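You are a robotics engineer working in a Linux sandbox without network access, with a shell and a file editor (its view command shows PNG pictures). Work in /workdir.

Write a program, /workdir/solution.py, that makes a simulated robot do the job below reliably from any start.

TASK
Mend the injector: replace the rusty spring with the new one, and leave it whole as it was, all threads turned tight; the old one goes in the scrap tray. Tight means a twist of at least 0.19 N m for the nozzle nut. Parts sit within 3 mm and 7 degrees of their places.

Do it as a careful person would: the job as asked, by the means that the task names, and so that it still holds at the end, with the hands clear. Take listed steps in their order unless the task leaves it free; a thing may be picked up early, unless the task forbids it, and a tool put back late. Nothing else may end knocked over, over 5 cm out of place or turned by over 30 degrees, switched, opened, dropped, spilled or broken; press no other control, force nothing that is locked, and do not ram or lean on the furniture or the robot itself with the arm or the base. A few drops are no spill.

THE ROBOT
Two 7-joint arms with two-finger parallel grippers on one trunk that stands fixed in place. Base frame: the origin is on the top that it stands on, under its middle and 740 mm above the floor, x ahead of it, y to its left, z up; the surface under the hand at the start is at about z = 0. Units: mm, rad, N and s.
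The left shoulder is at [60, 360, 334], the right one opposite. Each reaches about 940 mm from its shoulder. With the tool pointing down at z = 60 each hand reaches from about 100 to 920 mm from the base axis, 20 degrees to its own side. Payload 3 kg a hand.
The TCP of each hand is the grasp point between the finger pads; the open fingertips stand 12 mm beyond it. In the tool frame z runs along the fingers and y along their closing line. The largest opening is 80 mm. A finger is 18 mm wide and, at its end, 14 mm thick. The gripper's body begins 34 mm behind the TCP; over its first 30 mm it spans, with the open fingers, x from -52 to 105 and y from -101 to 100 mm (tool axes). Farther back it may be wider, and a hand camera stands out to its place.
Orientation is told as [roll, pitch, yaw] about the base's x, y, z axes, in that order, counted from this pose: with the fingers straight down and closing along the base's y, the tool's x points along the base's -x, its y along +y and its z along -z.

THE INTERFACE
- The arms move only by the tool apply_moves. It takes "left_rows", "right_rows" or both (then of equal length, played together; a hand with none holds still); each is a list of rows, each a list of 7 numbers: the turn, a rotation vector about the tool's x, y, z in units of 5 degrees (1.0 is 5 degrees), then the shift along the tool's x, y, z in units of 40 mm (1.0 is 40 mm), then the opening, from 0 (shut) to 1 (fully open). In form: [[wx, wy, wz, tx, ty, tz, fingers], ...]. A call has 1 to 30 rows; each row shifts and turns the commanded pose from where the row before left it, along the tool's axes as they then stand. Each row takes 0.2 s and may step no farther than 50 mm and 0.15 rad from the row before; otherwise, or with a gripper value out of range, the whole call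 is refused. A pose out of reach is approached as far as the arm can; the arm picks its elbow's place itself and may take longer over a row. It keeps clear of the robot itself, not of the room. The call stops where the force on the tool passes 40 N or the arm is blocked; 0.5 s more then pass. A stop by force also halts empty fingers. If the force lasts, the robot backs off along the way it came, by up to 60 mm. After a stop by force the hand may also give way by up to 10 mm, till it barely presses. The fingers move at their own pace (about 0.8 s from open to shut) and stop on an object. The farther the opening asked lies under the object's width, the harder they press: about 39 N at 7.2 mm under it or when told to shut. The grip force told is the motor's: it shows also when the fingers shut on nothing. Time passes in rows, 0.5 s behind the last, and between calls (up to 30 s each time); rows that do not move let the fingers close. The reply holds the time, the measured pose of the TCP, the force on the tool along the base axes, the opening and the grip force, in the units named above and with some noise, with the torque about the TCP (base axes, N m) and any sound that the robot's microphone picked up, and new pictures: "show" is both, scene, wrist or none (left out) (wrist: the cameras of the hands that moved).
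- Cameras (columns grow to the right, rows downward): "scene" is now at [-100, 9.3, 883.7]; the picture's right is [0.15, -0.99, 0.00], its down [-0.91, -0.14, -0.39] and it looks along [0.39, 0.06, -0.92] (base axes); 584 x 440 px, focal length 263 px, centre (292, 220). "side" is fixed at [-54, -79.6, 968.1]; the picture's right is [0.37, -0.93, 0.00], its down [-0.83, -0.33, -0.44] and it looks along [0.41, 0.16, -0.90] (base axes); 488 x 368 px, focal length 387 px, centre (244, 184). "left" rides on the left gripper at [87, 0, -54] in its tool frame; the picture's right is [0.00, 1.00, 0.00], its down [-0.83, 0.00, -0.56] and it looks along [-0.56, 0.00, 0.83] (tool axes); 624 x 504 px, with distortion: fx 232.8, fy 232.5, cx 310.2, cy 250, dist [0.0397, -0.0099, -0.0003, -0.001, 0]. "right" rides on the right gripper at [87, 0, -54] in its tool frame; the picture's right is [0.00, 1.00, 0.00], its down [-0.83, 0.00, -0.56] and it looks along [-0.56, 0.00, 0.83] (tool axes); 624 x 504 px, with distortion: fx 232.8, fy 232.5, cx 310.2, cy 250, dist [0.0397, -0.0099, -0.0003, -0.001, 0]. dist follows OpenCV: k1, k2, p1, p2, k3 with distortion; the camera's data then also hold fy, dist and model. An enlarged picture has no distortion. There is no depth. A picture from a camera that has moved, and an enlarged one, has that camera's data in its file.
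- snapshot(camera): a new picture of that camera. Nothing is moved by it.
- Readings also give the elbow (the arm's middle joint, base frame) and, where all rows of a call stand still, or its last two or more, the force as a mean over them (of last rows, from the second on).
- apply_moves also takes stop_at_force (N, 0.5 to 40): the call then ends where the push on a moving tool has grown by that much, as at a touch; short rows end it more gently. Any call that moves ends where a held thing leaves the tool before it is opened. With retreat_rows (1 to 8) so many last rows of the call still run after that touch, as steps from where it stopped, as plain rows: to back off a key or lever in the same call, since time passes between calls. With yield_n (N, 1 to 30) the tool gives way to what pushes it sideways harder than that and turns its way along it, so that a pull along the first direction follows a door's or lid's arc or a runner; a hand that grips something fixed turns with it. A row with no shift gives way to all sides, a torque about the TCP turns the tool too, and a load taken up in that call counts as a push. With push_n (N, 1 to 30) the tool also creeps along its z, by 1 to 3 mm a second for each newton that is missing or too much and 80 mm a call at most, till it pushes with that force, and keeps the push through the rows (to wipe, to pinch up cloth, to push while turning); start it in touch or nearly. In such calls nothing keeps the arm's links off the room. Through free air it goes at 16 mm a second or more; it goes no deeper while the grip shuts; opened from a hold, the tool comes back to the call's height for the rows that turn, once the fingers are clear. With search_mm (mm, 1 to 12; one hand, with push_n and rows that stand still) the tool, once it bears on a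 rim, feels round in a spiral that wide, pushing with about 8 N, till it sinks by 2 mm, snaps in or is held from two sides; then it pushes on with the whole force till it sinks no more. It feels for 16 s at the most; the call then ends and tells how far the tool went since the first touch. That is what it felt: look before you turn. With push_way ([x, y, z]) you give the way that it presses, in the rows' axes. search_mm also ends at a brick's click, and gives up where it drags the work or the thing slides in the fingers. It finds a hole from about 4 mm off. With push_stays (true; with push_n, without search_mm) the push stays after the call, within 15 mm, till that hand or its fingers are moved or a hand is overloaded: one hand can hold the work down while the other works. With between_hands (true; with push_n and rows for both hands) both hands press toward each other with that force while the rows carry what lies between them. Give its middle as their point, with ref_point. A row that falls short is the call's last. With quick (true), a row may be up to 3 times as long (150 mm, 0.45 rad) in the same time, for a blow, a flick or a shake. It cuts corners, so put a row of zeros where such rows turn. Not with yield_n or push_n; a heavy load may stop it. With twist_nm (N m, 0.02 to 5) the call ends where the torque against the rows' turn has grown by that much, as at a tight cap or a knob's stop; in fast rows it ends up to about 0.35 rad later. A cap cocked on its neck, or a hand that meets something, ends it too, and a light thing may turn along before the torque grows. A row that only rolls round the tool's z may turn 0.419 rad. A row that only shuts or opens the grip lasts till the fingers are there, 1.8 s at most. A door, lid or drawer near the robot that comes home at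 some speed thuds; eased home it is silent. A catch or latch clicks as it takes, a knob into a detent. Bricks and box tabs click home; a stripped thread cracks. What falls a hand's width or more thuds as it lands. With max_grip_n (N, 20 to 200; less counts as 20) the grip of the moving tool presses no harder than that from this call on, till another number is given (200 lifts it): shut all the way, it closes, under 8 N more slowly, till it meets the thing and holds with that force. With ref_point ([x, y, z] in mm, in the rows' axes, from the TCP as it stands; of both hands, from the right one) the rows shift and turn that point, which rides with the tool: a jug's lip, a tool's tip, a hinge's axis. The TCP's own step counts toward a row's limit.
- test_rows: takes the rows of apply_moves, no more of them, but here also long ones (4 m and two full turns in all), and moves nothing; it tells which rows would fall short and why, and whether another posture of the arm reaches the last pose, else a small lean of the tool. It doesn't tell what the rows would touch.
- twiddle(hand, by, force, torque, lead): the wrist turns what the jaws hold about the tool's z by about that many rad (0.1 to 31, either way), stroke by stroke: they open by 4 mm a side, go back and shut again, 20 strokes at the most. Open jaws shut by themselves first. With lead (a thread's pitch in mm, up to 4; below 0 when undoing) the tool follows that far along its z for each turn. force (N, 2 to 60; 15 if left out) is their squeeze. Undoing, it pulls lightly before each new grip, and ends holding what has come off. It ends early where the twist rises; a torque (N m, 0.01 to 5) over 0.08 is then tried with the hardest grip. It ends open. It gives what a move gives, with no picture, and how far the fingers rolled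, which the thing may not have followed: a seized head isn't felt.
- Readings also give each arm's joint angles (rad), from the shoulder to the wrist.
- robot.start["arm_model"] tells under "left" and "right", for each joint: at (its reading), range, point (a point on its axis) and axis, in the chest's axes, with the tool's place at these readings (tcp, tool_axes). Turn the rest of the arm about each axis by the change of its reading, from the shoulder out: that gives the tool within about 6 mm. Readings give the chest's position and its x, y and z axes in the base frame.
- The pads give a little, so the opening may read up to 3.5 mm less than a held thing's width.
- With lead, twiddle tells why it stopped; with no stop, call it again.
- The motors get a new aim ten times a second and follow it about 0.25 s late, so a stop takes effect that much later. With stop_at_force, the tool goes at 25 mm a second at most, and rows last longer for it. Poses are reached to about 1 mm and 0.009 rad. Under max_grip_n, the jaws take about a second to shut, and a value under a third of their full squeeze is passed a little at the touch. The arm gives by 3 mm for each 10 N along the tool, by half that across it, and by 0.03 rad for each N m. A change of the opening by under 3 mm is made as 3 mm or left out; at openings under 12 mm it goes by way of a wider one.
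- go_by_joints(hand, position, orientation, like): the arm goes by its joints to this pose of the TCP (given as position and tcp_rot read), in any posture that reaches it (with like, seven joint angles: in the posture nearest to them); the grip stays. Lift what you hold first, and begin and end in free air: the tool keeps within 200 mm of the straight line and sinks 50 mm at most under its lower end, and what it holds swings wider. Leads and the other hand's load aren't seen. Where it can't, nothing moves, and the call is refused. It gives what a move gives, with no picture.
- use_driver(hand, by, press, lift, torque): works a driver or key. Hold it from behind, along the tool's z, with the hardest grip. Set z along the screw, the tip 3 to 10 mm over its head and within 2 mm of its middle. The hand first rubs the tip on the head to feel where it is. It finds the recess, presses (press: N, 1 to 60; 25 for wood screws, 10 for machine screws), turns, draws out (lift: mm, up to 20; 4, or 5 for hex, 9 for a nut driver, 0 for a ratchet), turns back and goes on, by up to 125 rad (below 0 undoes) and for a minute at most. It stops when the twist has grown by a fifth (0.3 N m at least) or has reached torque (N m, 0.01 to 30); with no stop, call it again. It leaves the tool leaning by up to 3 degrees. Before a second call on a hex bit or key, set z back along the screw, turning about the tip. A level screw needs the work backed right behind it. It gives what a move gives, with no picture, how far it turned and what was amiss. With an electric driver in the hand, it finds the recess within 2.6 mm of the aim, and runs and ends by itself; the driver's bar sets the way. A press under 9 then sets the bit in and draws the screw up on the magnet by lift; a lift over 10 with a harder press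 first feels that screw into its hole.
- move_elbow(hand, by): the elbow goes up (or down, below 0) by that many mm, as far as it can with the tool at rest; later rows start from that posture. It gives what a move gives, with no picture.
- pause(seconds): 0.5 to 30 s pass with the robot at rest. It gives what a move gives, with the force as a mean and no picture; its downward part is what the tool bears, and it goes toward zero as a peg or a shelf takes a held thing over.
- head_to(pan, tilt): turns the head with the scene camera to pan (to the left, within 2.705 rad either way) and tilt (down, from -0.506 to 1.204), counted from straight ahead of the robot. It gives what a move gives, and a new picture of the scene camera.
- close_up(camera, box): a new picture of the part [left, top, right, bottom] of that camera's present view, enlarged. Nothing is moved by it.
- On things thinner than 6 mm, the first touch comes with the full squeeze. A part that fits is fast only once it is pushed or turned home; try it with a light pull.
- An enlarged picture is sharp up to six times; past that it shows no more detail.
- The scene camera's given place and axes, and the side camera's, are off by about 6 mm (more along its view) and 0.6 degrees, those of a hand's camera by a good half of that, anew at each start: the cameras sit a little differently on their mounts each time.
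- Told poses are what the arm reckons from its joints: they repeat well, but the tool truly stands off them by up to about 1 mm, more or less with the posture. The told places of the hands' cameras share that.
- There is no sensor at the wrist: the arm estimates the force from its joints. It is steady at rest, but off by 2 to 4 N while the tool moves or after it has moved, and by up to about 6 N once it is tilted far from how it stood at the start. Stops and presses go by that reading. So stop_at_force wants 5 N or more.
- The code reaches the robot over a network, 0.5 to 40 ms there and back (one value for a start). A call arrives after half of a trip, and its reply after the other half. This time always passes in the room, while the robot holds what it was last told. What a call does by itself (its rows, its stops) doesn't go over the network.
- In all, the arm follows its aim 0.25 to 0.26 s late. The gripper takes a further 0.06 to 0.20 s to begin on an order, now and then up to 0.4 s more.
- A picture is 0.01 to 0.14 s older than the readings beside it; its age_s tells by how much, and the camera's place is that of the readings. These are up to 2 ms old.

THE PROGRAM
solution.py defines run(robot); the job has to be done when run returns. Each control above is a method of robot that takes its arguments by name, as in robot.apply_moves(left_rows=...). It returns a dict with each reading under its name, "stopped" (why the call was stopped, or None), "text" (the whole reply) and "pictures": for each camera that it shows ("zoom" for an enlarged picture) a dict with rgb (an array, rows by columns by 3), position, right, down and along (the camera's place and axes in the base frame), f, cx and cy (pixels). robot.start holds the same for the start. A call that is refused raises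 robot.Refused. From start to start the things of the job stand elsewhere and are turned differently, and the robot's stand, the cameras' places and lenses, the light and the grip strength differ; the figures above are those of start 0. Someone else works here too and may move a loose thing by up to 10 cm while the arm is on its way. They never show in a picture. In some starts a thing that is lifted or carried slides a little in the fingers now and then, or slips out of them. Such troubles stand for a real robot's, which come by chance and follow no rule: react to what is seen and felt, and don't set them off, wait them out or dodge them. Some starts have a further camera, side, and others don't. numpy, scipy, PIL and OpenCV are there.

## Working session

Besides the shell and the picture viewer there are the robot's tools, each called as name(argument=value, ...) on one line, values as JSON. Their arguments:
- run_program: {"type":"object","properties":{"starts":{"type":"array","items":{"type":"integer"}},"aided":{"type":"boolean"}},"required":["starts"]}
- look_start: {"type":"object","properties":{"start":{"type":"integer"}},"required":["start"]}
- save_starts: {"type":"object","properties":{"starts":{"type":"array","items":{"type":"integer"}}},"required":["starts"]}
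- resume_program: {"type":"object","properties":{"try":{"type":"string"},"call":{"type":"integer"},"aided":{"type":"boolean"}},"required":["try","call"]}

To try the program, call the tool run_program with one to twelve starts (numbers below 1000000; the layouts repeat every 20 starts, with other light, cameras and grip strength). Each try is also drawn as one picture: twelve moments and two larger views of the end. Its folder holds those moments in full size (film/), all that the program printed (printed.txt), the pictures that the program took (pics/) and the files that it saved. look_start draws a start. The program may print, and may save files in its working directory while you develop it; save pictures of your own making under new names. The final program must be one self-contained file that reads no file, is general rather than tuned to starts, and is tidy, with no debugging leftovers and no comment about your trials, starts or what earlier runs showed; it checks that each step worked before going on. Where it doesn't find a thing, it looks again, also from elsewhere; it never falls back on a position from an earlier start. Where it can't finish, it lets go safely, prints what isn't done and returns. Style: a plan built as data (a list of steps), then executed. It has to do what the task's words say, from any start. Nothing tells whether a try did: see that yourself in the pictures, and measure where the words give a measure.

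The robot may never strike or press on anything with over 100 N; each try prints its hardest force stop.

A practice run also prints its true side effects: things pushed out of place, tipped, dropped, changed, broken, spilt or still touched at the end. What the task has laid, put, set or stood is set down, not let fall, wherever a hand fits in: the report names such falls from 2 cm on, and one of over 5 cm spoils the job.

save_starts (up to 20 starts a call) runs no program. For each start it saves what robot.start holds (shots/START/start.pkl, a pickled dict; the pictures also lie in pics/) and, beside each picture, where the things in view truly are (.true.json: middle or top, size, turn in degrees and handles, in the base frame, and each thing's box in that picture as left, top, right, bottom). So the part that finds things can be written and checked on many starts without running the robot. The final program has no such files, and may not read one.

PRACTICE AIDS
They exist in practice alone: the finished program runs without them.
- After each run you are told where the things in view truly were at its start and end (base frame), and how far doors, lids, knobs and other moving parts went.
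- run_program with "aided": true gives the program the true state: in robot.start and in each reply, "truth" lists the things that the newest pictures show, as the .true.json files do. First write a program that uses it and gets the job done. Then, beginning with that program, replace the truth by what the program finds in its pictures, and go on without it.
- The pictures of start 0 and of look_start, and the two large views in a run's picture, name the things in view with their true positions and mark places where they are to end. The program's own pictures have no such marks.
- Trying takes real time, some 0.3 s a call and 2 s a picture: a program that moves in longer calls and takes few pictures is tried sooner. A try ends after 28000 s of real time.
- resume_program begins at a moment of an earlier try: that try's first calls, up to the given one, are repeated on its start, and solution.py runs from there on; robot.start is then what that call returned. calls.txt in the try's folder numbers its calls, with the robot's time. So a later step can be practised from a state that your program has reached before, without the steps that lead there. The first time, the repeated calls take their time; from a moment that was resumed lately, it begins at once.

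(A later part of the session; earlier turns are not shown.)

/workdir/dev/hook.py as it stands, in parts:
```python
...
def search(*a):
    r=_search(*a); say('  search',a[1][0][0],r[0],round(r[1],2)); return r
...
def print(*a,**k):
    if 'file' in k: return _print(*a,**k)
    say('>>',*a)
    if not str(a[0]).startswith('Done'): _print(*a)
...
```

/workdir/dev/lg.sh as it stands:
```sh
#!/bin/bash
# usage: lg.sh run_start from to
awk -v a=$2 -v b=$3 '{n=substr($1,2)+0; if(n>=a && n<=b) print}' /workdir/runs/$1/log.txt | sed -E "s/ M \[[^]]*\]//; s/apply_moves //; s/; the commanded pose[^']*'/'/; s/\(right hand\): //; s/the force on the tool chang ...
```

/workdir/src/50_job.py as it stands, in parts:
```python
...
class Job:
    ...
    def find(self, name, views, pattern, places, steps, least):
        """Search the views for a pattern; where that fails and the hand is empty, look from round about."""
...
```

```bash
cd /workdir; dev/lg.sh 020_start0 139 160; echo ....1; dev/lg.sh 020_start1 94 135 | grep -v recognise; echo ....9; dev/lg.sh 020_start9 100 108
```

```text
139 move_elbow {'hand': 'right', 'by': 200} [259.8, 245.0, 56.3] F [0.3, -0.4, -1.2] gap 26.9  [ 56. 40. 17. 106. -18. 37. -56.]
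139 rate [256. 80.6 134. 111. 0. ] z [206. 206.] room [76, 29, 19] slack 0.58 cost 23 q [ 47. 10. 18. 141. -6. 30. -41.]
141 fit#61 sight_held spring cage 0.72 [255.4 81.4 168.1] moved [ 0. -0.1 0. ] lean 0.0 ERR [0.2 0.4 0.1] 0
141 fit#62 sight_held spring cage 0.72 [255.4 81.4 168.1] moved [ 0. -0.1 0.1] lean 0.0 ERR [0.2 0.4 0.1] 0
141 sight_held (([ 0. , 0.2, 38. ]), ([-0.1, 0.1]), True)
141 fit#63 sight spring seat 0.71 [255.4 81.3 120. ] moved [-0. 0.2 0. ] lean 1.2 ERR [-0.4 1.1 -0. ] 0
143 {'sf': 9} [255.9, 80.9, 162.0] F [1.8, 0.1, -2.3] gap 26.9 ["stopped in row 15 FORCE's line, as far along as the tool got"]
145 fit#64 sight_held spring cage 0.72 [256.4 80.9 168.5] moved [ 0. -0. 0.] lean 0.0 ERR [ 0.2 -0. 0.5] 0
145 fit#65 sight_held spring cage 0.72 [256.3 80.9 168.5] moved [ 0. -0. 0.] lean 0.0 ERR [ 0.2 -0. 0.5] 0
145 sight_held (([ 0.1, 0.2, 37.9]), ([-0.2, 0.1]), True)
145 fit#66 sight spring seat 0.72 [255.2 81.9 120. ] moved [-0.3 0.6 0. ] lean 1.5 ERR [-0.6 0.6 -0. ] 0
147 {'sf': 9} [255.7, 81.2, 162.4] F [-0.2, 0.1, -1.1] gap 26.9 ["stopped in row 15 FORCE's line, as far along as the tool got"]
149 fit#67 sight_held spring cage 0.73 [255.5 81.9 167.4] moved [ 0. -0.1 0. ] lean 0.4 ERR [-0.4 0. -0.6] 0
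149 fit#68 sight_held spring cage 0.73 [255.5 81.9 167.4] moved [ 0. -0.1 0. ] lean 0.4 ERR [-0.4 0. -0.6] 0
149 sight_held (([ 0.1, 0.2, 37.9]), ([-0.3, 0.1]), True)
149 fit#69 sight spring seat 0.73 [255.1 81.9 120. ] moved [-0. -0. 0.] lean 1.6 ERR [-0.6 0.5 -0. ] 0
151 {'sf': 9} [255.6, 81.0, 161.1] F [1.0, 0.9, -1.5] gap 26.9 ["stopped in row 15 FORCE's line, as far along as the tool got"]
153 fit#70 sight_held spring cage 0.73 [255.4 81.9 168.3] moved [-0. 0. -0.] lean 0.8 ERR [0.3 1. 0.3] 0
153 fit#71 sight_held spring cage 0.73 [255.4 81.9 168.3] moved [-0. 0. -0.] lean 0.8 ERR [0.3 1. 0.3] 0
153 sight_held (([ 0.1, 0.2, 37.9]), ([-0.3, 0.1]), True)
153 fit#72 sight spring seat 0.73 [255. 81.9 120. ] moved [-0.1 0. 0. ] lean 1.7 ERR [-0.8 1.5 -0. ] 0
155 {'sf': 9} [255.4, 81.1, 134.0] F [2.9, 1.3, 0.2] gap 26.9 
155 let_go
156 grip [255.4, 81.2, 134.0] F [3.0, 1.6, 0.3] gap 38.9 
158 fit#73 settled spring cage 0.79 [255.6 81.4 96. ] moved [0.2 0.3 0. ] lean 0.1 ERR [-0.4 0.4 0. ] 0
158 fit#74 sight spring cage 0.79 [255.6 81.4 96. ] moved [0.2 0.3 0. ] lean 0.1 ERR [-0.4 0.4 -0. ] 0
158 settled True
158 >> Done: fit the spring cage.
158 take nozzle
158 rate [389. 25.2 15. 147. 0. ] z [209. 209.] room [69, 74, 20] slack 0.71 cost 21 q [ 40. 30. 7. 133. -13. 17. -88.]
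160 fit#75 sight nozzle 0.64 [389.1 24.8 -0. ] moved [ 0.1 -0.4 -0. ] lean 0.2 ERR [ 0.2 -0.2 -0.5] 0
....1
94 search yellow [ 215.1 -106. 168. ] 0.51
95 fit#39 sight_held rusty spring 0.73 [ 211.3 -105.1 117.1] moved [ 0.1 -0. 0.1] lean 20.4 ERR [-0.2 -1.1 0.1] 20
95 fit#40 sight_held rusty spring 0.73 [ 211.3 -105.1 117.1] moved [ 0.1 -0.1 0.1] lean 20.3 ERR [-0.3 -1.1 0.2] 20
95 sight_held (([-0.4, -0.5, 23.8]), ([-0.3, 0.1]), True)
97 {'sf': 9} [214.1, -95.8, 30.5] F [0.6, -1.2, 1.1] gap 19.2 
97 let_go
98 grip [214.1, -95.8, 30.4] F [0.5, -1.3, 1.4] gap 31.5 
100 fit#41 sight rusty spring 0.31 [ 207.4 -112.6 8. ] moved [-5. -9.3 0. ] lean 20.2 ERR [-1.3 -5. 3. ] 0
100 let_go
101 seek rusty spring
101 rate [291.6 19.2 350. -16.4 0. ] z [120. 350.] room [29, 34, 65] slack 0.67 cost 16 q [ 19. -23. 36. 136. 15. 64. 63.]
104 move_elbow {'hand': 'right', 'by': 200} [291.2, 19.4, 349.5] F [0.1, -1.9, -0.8] gap 31.5  [ 34. -20. 23. 136. 8. 63. 68.]
104 rate [308.8 27.6 350. 102.3 0. ] z [350. 350.] room [82, 83, 103] slack 0.71 cost 1 q [ 49. -16. 8. 133. 2. 63. -47.]
106 rate [308.8 27.6 350. 222.3 0. ] z [350. 350.] room [102, 102, 112] slack 0.71 cost 5 q [ 62. -16. -4. 133. -1. 63. -164.]
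108 search pale [469.6 109.5 263.4] 0.68
108 search yellow [214.6 -99.5 170.4] 0.46
108 inspect
108 rate [267.9 -40.5 190. 60.3 0. ] z [350. 190.] room [113, 45, 45] slack 0.27 cost 34 q [ 42. -15. 16. 159. 7. 36. -8.]
110 rate [267.9 -40.5 190. 150.3 0. ] z [190. 190.] room [45, 45, 45] slack 0.27 cost 27 q [ 53. -14. 4. 159. 2. 36. -95.]
112 >> Done: put the rusty spring in the scrap tray.
112 take new spring
112 rate [219. 95.3 27. 190.7 0. ] z [190. 72.] room [45, 45, 25] slack 0.62 cost 12 q [ 62. 26. 7. 138. -11. 16. -112.]
114 fit#66 sight new spring 0.03 [218.6 100.6 0. ] moved [-0.5 5.3 0. ] lean 0.0 ERR [22.6 59.6 0. ] 0
114 let_go
115 seek new spring
115 rate [291.6 19.2 350. -16.4 0. ] z [117. 350.] room [55, 55, 94] slack 0.66 cost 15 q [ 47. -19. 11. 136. 4. 63. 72.]
117 rate [308.8 27.6 350. 102.3 0. ] z [350. 350.] room [93, 94, 111] slack 0.71 cost 1 q [ 60. -16. -2. 133. -1. 63. -44.]
119 rate [308.8 27.6 350. 222.3 0. ] z [350. 350.] room [111, 112, 122] slack 0.71 cost 5 q [ 74. -16. -16. 133. -5. 63. -161.]
121 search pale [469.6 108.1 263.7] 0.69
121 search yellow [ 214.1 -100. -9.6] 0.46
121 inspect
121 rate [217.5 96.6 130. 56. 0. ] z [350. 130.] room [122, 44, 44] slack 0.58 cost 13 q [ 74. 10. -3. 141. 1. 29. 14.]
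123 rate [217.5 96.6 130. 176. 0. ] z [130. 130.] room [43, 43, 51] slack 0.58 cost 3 q [ 61. 10. 9. 141. -3. 29. -103.]
125 inspect
125 rate [193.5 42.6 130. 56.7 0. ] z [130. 130.] room [53, 42, 42] slack 0.38 cost 7 q [ 68. 2. 4. 152. -0. 26. 15.]
127 rate [193.5 42.6 130. 176.7 0. ] z [130. 130.] room [43, 43, 43] slack 0.38 cost 7 q [ 61. 2. 11. 152. -1. 26. -104.]
129 take new spring
129 rate [195.9 39.8 26.3 11.2 0. ] z [130. 71.] room [43, 35, 31] slack 0.43 cost 10 q [ 75. 21. -3. 150. 6. 9. 56.]
131 fit#115 sight new spring 0.68 [196.8 39.7 -0.7] moved [ 1. -0.1 0. ] lean 0.3 ERR [ 0.9 -1.2 -0.7] 0
133 {'sf': 9} [197.1, 39.5, 25.6] F [0.4, -0.2, 0.4] gap 37.4 
134 grip [197.1, 39.4, 25.6] F [0.4, -0.2, 0.4] gap 19.2 
135 {'sf': 20} [197.0, 39.7, 43.8] F [1.2, -1.3, -2.1] gap 19.2 
....9
101 fit#43 sight rusty spring 0.79 [666.1 -13.8 1.9] moved [-0.9 -1. 0. ] lean 1.9 ERR [ 1.9 1.9 -2.1] 0
101 >> Done: put the rusty spring in the scrap tray.
101 take new spring
101 rate [ 650.7 -205.1 35. 164.7 0. ] z [143. 143.] room [61, 72, 3] slack 0.98 cost 86 q [ -14. 43. 29. 110. -35. 36. -128.]
103 fit#44 sight new spring 0.00 [ 650.7 -205.1 0. ] moved [0. 0. 0.] lean 0.0 ERR [-0.3 -1.1 0. ] 0
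103 let_go
104 seek new spring
105 move_elbow {'hand': 'right', 'by': 200} [650.9, -205.2, 125.4] F [-0.6, -1.2, -1.4] gap 37.4  [ 1. 28. 14. 114. -10. 39. -144.]
105 rate [ 666.6 -223.2 350. -62.3 0. ] z [125. 350.] room [49, 65, 289] slack 0.81 cost 15 q [ 27. 12. -15. 100. 4. 68. 73.]
108 rate [ 693.4 -228.4 350. 56.7 0. ] z [350. 350.] room [292, 293, 314] slack 1.08 cost 1 q [ 13. 17. -2. 93. 0. 70. -45.]
```

```bash
cd /workdir; grep -E "twiddle|nut_height|nozzle nut" runs/019_start10/log.txt | head -24 | sed -E "s/ M \[[^]]*\]//" | cut -c1-250; echo; for d in runs/020_*; do echo $d; grep -E "twiddle" $d/log.txt | sed -E "s/.*'by': (-?[0-9]+).*\} \[[^,]*, [^,]*, ([^]]*)\].*M \[[^,]*, [^,]*, ([^]]*)\] gap ([0-9.]*) /\1 z\2 Mz\3 g\4 /; s/fingers rolled: //; s/the twist at the wrist rose to the//; s/ +/ /g" | cut -c1-130; done
```

```text
[8 12s]    fit#0 sight_nut nozzle nut 0.79 [299.8 129.6  82. ] moved [-0.8 -0.2 -3. ] lean 0.4 ERR [-5.  -0.6 -3.5] 0
[11 17s]    fit#1 sight_nut nozzle nut 0.84 [307.6 126.8  82.1] moved [ 7.  -3.  -2.9] lean 0.4 ERR [ 2.5 -2.9 -3.4] 0
[14 22s]    fit#2 sight_nut nozzle nut 0.83 [306.  134.8  82.1] moved [ 5.4  5.  -2.9] lean 0.5 ERR [ 0.8  4.5 -3.4] 0
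[16 25s]    fit#3 sight_nut nozzle nut 0.77 [303.6 129.4  84.4] moved [-0.9 -0.9 -0.6] lean 0.1 ERR [-1.4 -0.6 -1.1] 0
[18 29s]    fit#4 sight_nut nozzle nut 0.81 [303.9 131.   84.5] moved [-0.6  0.6 -0.5] lean 0.1 ERR [-1.  1. -1.] 0
[20 34s]    fit#5 sight_nut nozzle nut 0.75 [305.1 130.   84.1] moved [ 0.6 -0.3 -0.9] lean 0.2 ERR [ 0.1 -0.1 -1.4] 0
[20 34s] unscrew nozzle nut
[24 117s]   twiddle {'hand': 'right', 'by': -31, 'force': 30, 'lead': -1.25} [304.5, 130.4, 161.0] F [-0.4, -1.3, -0.1] gap 56.8 ['fingers rolled: -17.122', 'strokes: 7']
[25 117s]    fit#6 nut_height nozzle nut 0.80 [304.  130.3  89.4] moved [-0.4  0.1  4.4] lean 0.1 ERR [-1.   0.2 -0.1] 0
[28 194s]   twiddle {'hand': 'right', 'by': -31, 'force': 30, 'lead': -1.25} [304.4, 129.5, 165.5] F [-1.1, -1.8, 0.0] gap 56.8 ['fingers rolled: -17.104', 'strokes: 6']
[29 194s]    fit#7 nut_height nozzle nut 0.80 [303.5 129.9  91.5] moved [-0.9 -0.3  2.1] lean 0.0 ERR [-1.5 -0.1  0. ] 0
[32 271s]   twiddle {'hand': 'right', 'by': -31, 'force': 30, 'lead': -1.25} [303.6, 129.8, 165.8] F [-0.8, -1.6, -0.1] gap 56.8 ['fingers rolled: -17.104', 'strokes: 6']
[33 271s]    fit#8 nut_height nozzle nut 0.80 [303.6 129.9  91.5] moved [-0.8 -0.3 -0. ] lean 0.1 ERR [-1.4 -0.1 -0. ] 0
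[36 348s]   twiddle {'hand': 'right', 'by': -31, 'force': 30, 'lead': -1.25} [303.8, 129.5, 165.5] F [0.9, 0.0, -1.3] gap 57.1 ['fingers rolled: -17.104', 'strokes: 6']
[37 348s]    fit#9 nut_height nozzle nut 0.81 [303.4 129.9  91.5] moved [-0.9 -0.2  0. ] lean 0.1 ERR [-1.5 -0.1  0. ] 0
[40 426s]   twiddle {'hand': 'right', 'by': -31, 'force': 30, 'lead': -1.25} [303.6, 130.3, 166.0] F [1.4, -3.0, -2.1] gap 56.0 ['fingers rolled: -17.104', 'strokes: 6']
[41 426s]    fit#10 nut_height nozzle nut 0.80 [303.7 130.1  91.6] moved [-0.7 -0.1  0.1] lean 0.1 ERR [-1.3  0.1  0.1] 0
[44 503s]   twiddle {'hand': 'right', 'by': -31, 'force': 30, 'lead': -1.25} [304.1, 130.0, 166.1] F [-1.0, -1.6, 0.3] gap 56.8 ['fingers rolled: -17.104', 'strokes: 6']
[45 503s]    fit#11 nut_height nozzle nut 0.80 [303.5 130.   91.5] moved [-0.9 -0.2 -0.1] lean 0.1 ERR [-1.5 -0.   0. ] 0
[48 580s]   twiddle {'hand': 'right', 'by': -31, 'force': 30, 'lead': -1.25} [304.4, 129.6, 166.9] F [-0.9, -2.6, -0.7] gap 57.1 ['fingers rolled: -17.104', 'strokes: 6']
[49 580s]    fit#12 nut_height nozzle nut 0.80 [303.5 130.1  91.6] moved [-0.9 -0.1  0.1] lean 0.1 ERR [-1.5 -0.   0.1] 0
[49 580s] TROUBLE the nozzle nut does not come off

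runs/020_start0
-31 z158.3 Mz-0.23 g56.3 ['-16.424', 'strokes: 7'] [ 20. 8. 45. 141. -10. 34. -184.]
-31 z160.8 Mz0.01 g57.0 ['-17.104', 'strokes: 6'] [ -10. 21. 74. 140. -33. 39. -206.]
31 z155.7 Mz-0.12 g56.4 ['19.548', 'strokes: 7'] [ 45. 6. 21. 141. -5. 33. 104.]
31 z154.3 Mz-0.21 g56.3 ['5.515', 'strokes: 4', 'stopped: torque asked for'] [ 32. 8. 33. 141. -8. 33. -26.]
2 z155.3 Mz-0.08 g56.2 ['0.297', 'strokes: 2', 'stopped: torque asked for'] [ 25. 8. 40. 141. -9. 34. -90.]
runs/020_start1
-31 z156.8 Mz-0.14 g57.0 ['-13.282', 'strokes: 6'] [ 25. 4. 32. 145. -4. 33. -188.]
-31 z159.8 Mz-0.14 g54.9 ['-16.406', 'strokes: 6'] [ 22. 3. 35. 145. -3. 32. -188.]
31 z154.9 Mz-0.12 g56.7 ['19.548', 'strokes: 7'] [ 43. 3. 15. 145. -3. 32. 103.]
31 z153.2 Mz-0.1 g56.3 ['5.498', 'strokes: 4', 'stopped: torque asked for'] [ 33. 4. 25. 145. -2. 31. -16.]
2 z154.2 Mz-0.09 g57.0 ['0.017', 'strokes: 2', 'stopped: torque asked for'] [ 28. 4. 29. 145. -4. 32. -107.]
runs/020_start12
-31 z158.7 Mz0.01 g56.3 ['-13.806', 'strokes: 6'] [ 23. 41. 59. 111. -44. 55. -193.]
-31 z165.3 Mz0.02 g36.7 ['-16.93', 'strokes: 6', 'stopped: it has come off its thread and is still held'] [ 20. 42. 62. 112. -46. 
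runs/020_start13
-31 z157.8 Mz0.13 g56.0 ['-13.806', 'strokes: 6'] [ -21. 28. 46. 119. -28. 45. -201.]
-31 z164.9 Mz-0.08 g36.7 ['-13.788', 'strokes: 5', 'stopped: it has come off its thread and is still held'] [ -22. 27. 47. 119. -2
31 z156.8 Mz0.11 g57.1 ['19.548', 'strokes: 7'] [ 28. 19. -5. 121. 3. 40. 99.]
31 z154.6 Mz0.27 g55.9 ['5.515', 'strokes: 4', 'stopped: torque asked for'] [ 22. 20. 1. 120. -1. 40. -20.]
2 z154.8 Mz0.09 g56.9 ['0.017', 'strokes: 2', 'stopped: torque asked for'] [ 8. 21. 16. 120. -8. 40. -104.]
runs/020_start18
-31 z158.2 Mz0.05 g55.9 ['-16.947', 'strokes: 7'] [ -19. 27. 44. 119. -28. 45. -201.]
-31 z163.2 Mz-0.01 g36.7 ['-13.788', 'strokes: 5', 'stopped: it has come off its thread and is still held'] [ -21. 27. 47. 119. -2
runs/020_start4
-31 z158.2 Mz0.03 g56.0 ['-16.947', 'strokes: 7'] [ -21. 28. 46. 119. -29. 45. -201.]
-31 z164.7 Mz-0.08 g36.8 ['-10.647', 'strokes: 4', 'stopped: it has come off its thread and is still held'] [ -22. 27. 47. 119. -2
runs/020_start5
-31 z157.3 Mz-0.18 g57.0 ['-13.98', 'strokes: 6'] [ 3. 30. 61. 125. -39. 46. -205.]
-31 z163.6 Mz-0.34 g36.7 ['-13.963', 'strokes: 5', 'stopped: it has come off its thread and is still held'] [ -1. 33. 66. 125. -42
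31 z155.8 Mz-0.38 g57.0 ['19.548', 'strokes: 7'] [ 54. 15. 9. 128. -3. 37. 103.]
31 z154.6 Mz-0.14 g55.4 ['5.236', 'strokes: 5', 'stopped: torque asked for'] [ 34. 17. 30. 127. -14. 38. -24.]
2 z154.3 Mz-0.09 g56.3 ['0.384', 'strokes: 2', 'stopped: torque asked for'] [ 23. 20. 40. 127. -20. 39. -81.]
runs/020_start9
-31 z158.4 Mz0.08 g55.9 ['-13.806', 'strokes: 6'] [ -26. 38. 43. 103. -32. 52. -201.]
-31 z165.4 Mz0.07 g37.0 ['-16.93', 'strokes: 6', 'stopped: it has come off its thread and is still held'] [ -26. 37. 43. 103. -31.
```

```bash
cd /workdir; dev/lg.sh 020_start0 27 36; dev/lg.sh 020_start1 28 35; dev/lg.sh 020_start5 144 192 | grep -v recognise | grep -v "fit#.*sight_held"
```

```text
27 grip [254.9, 79.7, 158.3] F [0.2, 1.3, 0.6] gap 59.3 
30 twiddle {'hand': 'right', 'by': -31, 'force': 30, 'lead': np.float64(-1.25)} [255.1, 79.1, 160.8] F [1.2, 0.2, -0.8] gap 57.0 ['fingers rolled: -17.104', 'strokes: 6'] [ -10. 21. 74. 140. -33. 39. 
31 fit#7 nut_height nozzle nut 0.75 [255.5 79.1 90.9] moved [ 0.5 -1. 0.1] lean 0.5 ERR [ 0.3 -0.6 -0.6] 0
32 grip [255.1, 79.1, 160.8] F [1.3, 0.2, -0.7] gap 37.0 
33 {'sf': 20} [255.3, 78.7, 270.9] F [-1.1, 1.5, -2.9] gap 37.0 
34 fit#8 sight_held nozzle nut 0.75 [255.3 78.7 201.1] moved [ 0.3 -0.1 0.1] lean 0.3 ERR [ 0.2 -0.1 -0.4] 0
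34 fit#9 sight_held nozzle nut 0.75 [255.3 78.7 201.1] moved [ 0.3 -0.1 0.1] lean 0.3 ERR [ 0.1 -0.1 -0.4] 0
34 sight_held (([-0.4, 0.1, 69.8]), ([0.4, 0.1]), True)
35 >> Done: unscrew the nozzle nut.
35 stand_at
36 move_elbow {'hand': 'right', 'by': 200} [255.6, 79.0, 271.2] F [-0.4, 0.3, -1.9] gap 37.0  [ -58. 12. 125. 136. -13. 52. -110.]
36 rate [378.8 133.8 69.8 57.2 0. ] z [271. 271.] room [97, 29, 38] slack 0.45 cost 27 q [-81. -41. 138. 116. 43. 40. -28.]
30 twiddle {'hand': 'right', 'by': -31, 'force': 30, 'lead': np.float64(-1.25)} [304.7, 28.5, 159.8] F [0.2, 0.0, -0.8] gap 54.9 ['fingers rolled: -16.406', 'strokes: 6'] [ 22. 3. 35. 145. -3. 32. -18
31 fit#7 nut_height nozzle nut 0.77 [304.8 28.5 90.6] moved [-0.4 0. 0.8] lean 0.2 ERR [-0.1 -1.3 -0.9] 0
32 grip [304.7, 28.5, 159.8] F [0.1, -0.1, -0.7] gap 36.0 
33 {'sf': 20} [304.6, 27.8, 270.6] F [-0.9, -0.9, -3.0] gap 36.0 
34 fit#8 sight_held nozzle nut 0.78 [304.7 27.5 201.3] moved [-0.5 -0. 0.4] lean 0.6 ERR [-0.1 -1.5 -0.2] 0
34 fit#9 sight_held nozzle nut 0.78 [304.8 27.6 201.4] moved [-0.4 0.1 0.5] lean 0.6 ERR [-0.1 -1.3 -0.1] 0
34 sight_held (([-0.5, -0.3, 68.8]), ([ 0.5, -0. ]), True)
35 >> Done: unscrew the nozzle nut.
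35 stand_at
35 rate [349.3 222.4 68.8 138.6 0. ] z [270. 270.] room [79, 30, 68] slack 0.94 cost 29 q [ 33. 45. 33. 102. -35. 44. -54.]
144 {} [281.3, 212.2, 205.8] F [-0.1, 0.1, -0.2] gap 0.0 ['heard: thud', 'stopped in row 13 the held thing left the tool']
144 let_go
145 grip [281.4, 211.7, 205.6] F [0.2, 0.3, 1.0] gap 38.9 
146 seek spring cage
146 rate [260.4 282.7 98.1 117.7 0. ] z [251. 98.] room [95, 69, 69] slack 1.02 cost 7 q [ 57. 40. 18. 98. -16. 44. -35.]
148 fit#83 sight spring cage 0.01 [263.5 288. -0. ] moved [3.1 5.2 0. ] lean 0.2 ERR [-56.5 -11.9 10. ] 90
148 rate [292.8 141.6 350. -9.9 0. ] z [ 98. 350.] room [69, 66, 82] slack 0.77 cost 16 q [ 61. 0. 5. 116. 0. 64. 75.]
150 rate [307.6 129.6 350. 108.2 0. ] z [350. 350.] room [82, 83, 92] slack 1.00 cost 1 q [ 58. -1. 5. 117. 0. 64. -45.]
152 rate [307.6 129.6 350. 228.2 0. ] z [350. 350.] room [92, 92, 92] slack 0.77 cost 5 q [ 56. -1. 7. 117. 0. 64. -165.]
154 search pale [509.2 144.5 271.5] 0.64
154 search yellow [304.2 -86. 132. ] 0.76
154 inspect
154 rate [317.6 299.7 130. 53.7 0. ] z [350. 130.] room [92, 56, 56] slack 0.99 cost 13 q [75. 42. -8. 88. 6. 51. 11.]
156 rate [317.6 299.7 130. 173.7 0. ] z [130. 130.] room [56, 58, 78] slack 0.98 cost 3 q [ 56. 43. 15. 88. -13. 52. -98.]
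158 take spring cage
158 rate [326.7 300.6 16.3 185.7 -25. ] z [130. 61.] room [77, 33, 13] slack 0.57 cost 55 q [ 48. 66. 24. 65. -1. 66. -124.]
160 fit#108 sight spring cage 0.75 [295.9 297.3 14. ] moved [-1. -0.3 0.4] lean 89.9 ERR [-0.2 -0.3 0. ] 90
162 {'sf': 9} [326.2, 300.2, 17.0] F [-0.1, 1.2, 0.1] gap 45.1 
163 grip [325.7, 300.1, 16.9] F [-0.4, 2.1, 0.4] gap 26.9 
164 {'sf': 20} [326.0, 300.4, 35.2] F [0.4, 1.1, -1.8] gap 26.9 
165 sight_held (([-25.9, -0. , 15.1]), ([52.2, -0. ]), True)
165 stand_at spring seat
165 lay_down
165 rate ('NO WAY', ([435.7, 123.5, 16.8, 0. , 45. ]), 96, ([ 47.2, 64.2, 24.8, 66.5, -1.7, 66.3, -123.3]))
165 rate [413.9 23.5 17.1 0. -24.3] z [172. 172.] room [38, 56, 12] slack 0.51 cost 334 q [ 90. 40. -34. 138. 8. -4. 57.]
168 {'sf': 9} [413.1, 23.4, 17.3] F [-0.1, 0.6, 1.2] gap 26.9 
168 let_go
169 grip [413.1, 23.4, 17.3] F [-0.1, 0.4, 2.3] gap 38.8 
170 take spring cage
171 move_elbow {'hand': 'right', 'by': 200} [413.5, 23.9, 62.5] F [-0.7, 0.3, 1.7] gap 38.8  [ 67. 25. -22. 135. -62. 10. 109.]
171 rate [413.7 23.5 16.7 180. 25. ] z [92. 92.] room [41, 51, 13] slack 0.79 cost 52 q [ 17. 35. 28. 129. -94. 31. -53.]
173 fit#111 sight spring cage 0.71 [444. 23.2 14. ] moved [ 0.3 -0.3 -0. ] lean 90.0 ERR [ 1. 0.2 -0. ] 90
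175 {'sf': 9} [414.4, 23.7, 17.5] F [1.0, 1.5, 2.2] gap 44.9 
176 grip [414.4, 23.8, 17.5] F [1.0, 2.2, 2.3] gap 26.9 
177 {'sf': 20} [413.7, 23.5, 35.4] F [0.6, 0.1, 0.5] gap 26.9 
178 sight_held (([24.6, -0.1, 15.5]), ([-52.1, -0. ]), True)
178 stand_at spring seat
178 lay_down
178 rate ('NO WAY', ([435.7, 123.5, 16.8, 0. , 45. ]), 96, ([ 16.6, 32.4, 29.2, 130.1, -90.8, 30.6, -55.8]))
179 move_elbow {'hand': 'right', 'by': 200} [413.8, 23.5, 35.1] F [0.4, 2.2, 0.7] gap 26.9  [ 25. 30. 21. 130. -88. 27. -56.]
179 rate [424.3 24.8 17.8 15. 24.7] z [113. 113.] room [28, 56, 37] slack 1.03 cost 313 q [ 26. 40. 18. 112. -0. 52. 27.]
182 {'sf': 9} [424.7, 24.6, 17.6] F [0.4, 1.3, -0.7] gap 26.9 
182 let_go
183 grip [424.7, 24.6, 17.6] F [0.3, 1.3, 0.3] gap 38.8 
184 take spring cage
184 rate [425.5 25.1 16.9 15. 30. ] z [62. 62.] room [63, 35, 30] slack 0.98 cost 35 q [ 26. 43. 18. 107. 1. 59. 26.]
186 fit#114 sight spring cage 0.71 [397.5 16.8 13.6] moved [ 1. -0.5 -0.4] lean 89.5 ERR [-0.3 -1. -0.2] 90
188 {'sf': 9} [427.2, 25.3, 17.1] F [-1.3, 1.3, -0.6] gap 44.9 
189 grip [427.2, 24.4, 17.0] F [-0.7, 0.6, 0.0] gap 26.9 
190 {'sf': 20} [427.0, 24.7, 34.2] F [-1.1, 0.4, -1.6] gap 26.9 
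191 sight_held (([24.7, -0. , 18.8]), ([-49.3, -0.1]), True)
191 stand_at spring seat
191 rate [308.8 127.3 126.8 138.3 -59.4] z [229. 229.] room [59, 110, 19] slack 0.87 cost 28 q [ 20. 29. 29. 124. 63. 54. -141.]
```

```bash
cd /workdir; python3 - <<'E'
import re,glob,numpy as np
for d in sorted(glob.glob('runs/020_*')):
    L=open(d+'/log.txt').read().split('\n'); out=[]
    for i,l in enumerate(L):
        m=re.search(r'^\[(\d+).*fit#\d+ sight_held (.*?) ([\d.]+) \[.*moved \[(.*?)\] lean ([\d.]+)',l)
        if m and 'sight_held (' in L[i+1]:
            a=re.search(r'sight_held (.*?) ([\d.]+) \[.*moved \[(.*?)\]',L[i-1]); s0=float(a.group(2)); s1=float(m.group(3))
            if s0<0.55 or s1>s0+0.04: out.append((m.group(1),m.group(2),s0,s1,' '.join(m.group(4).split()),L[i][L[i].find('ERR'):]))
    print(d,*out,sep='\n  ')
    print('  low sights',[(re.search(r'^\[(\d+)',l).group(1),)+re.search(r'sight (.*?) ([\d.]+) \[',l).groups() for l in L if re.search(r'fit#\d+ sight [a-z ]+ 0\.[0-5]',l)])
E
```

```text
runs/020_start0
  ('110', 'new spring', 0.45, 0.48, '-2.7 -0.4 -1.7', 'ERR [-2.1  0.3 -2.5] 1')
  ('165', 'nozzle', 0.55, 0.6, '-1.9 1.1 -1.4', 'ERR [-1.9  1.2 -1. ] 0')
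  low sights [('103', 'rusty spring', '0.44')]
runs/020_start1
  low sights [('100', 'rusty spring', '0.31'), ('114', 'new spring', '0.03')]
runs/020_start12
  low sights [('55', 'nozzle', '0.26'), ('55', 'nozzle', '0.41')]
runs/020_start13
  ('79', 'spring seat', 0.67, 0.72, '0.6 0.9 -0.4', 'ERR [ 0.1  1.4 -0.6] 1')
  ('109', 'new spring', 0.72, 0.79, '0.2 2.4 -1.4', 'ERR [ 0.1  2.2 -1.2] 0')
  low sights []
runs/020_start18
  low sights [('41', 'nozzle nut', '0.25'), ('41', 'nozzle nut', '0.40'), ('202', 'nozzle', '0.05')]
runs/020_start4
  low sights []
runs/020_start5
  ('117', 'new spring', 0.37, 0.81, '0. 0.2 -2.6', 'ERR [ 0.4  0.3 -0.1] 1')
  ('178', 'spring cage', 0.72, 0.8, '-1.7 0. -1.7', 'ERR [ 0.6 -0.4 -1.2] 90')
  ('210', 'nozzle', 0.6, 0.68, '-0.6 1.7 1.', 'ERR [-1.   3.8  1.3] 1')
  low sights [('55', 'nozzle', '0.31'), ('55', 'nozzle', '0.42'), ('108', 'rusty spring', '0.42'), ('148', 'spring cage', '0.01'), ('194', 'spring seat', '0.53'), ('215', 'nozzle', '0.54'), ('215', 'nozzle', '0.56'), ('229', 'nozzle nut', '0.06')]
runs/020_start9
  ('51', 'nozzle', 0.23, 0.73, '-0.3 -0.3 -9.', 'ERR [ 0.4  0.  -1. ] 1')
  ('96', 'rusty spring', 0.39, 0.73, '2.3 3.9 -4.4', 'ERR [ 2.1  2.8 -1.7] 0')
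  low sights [('103', 'new spring', '0.00')]
```

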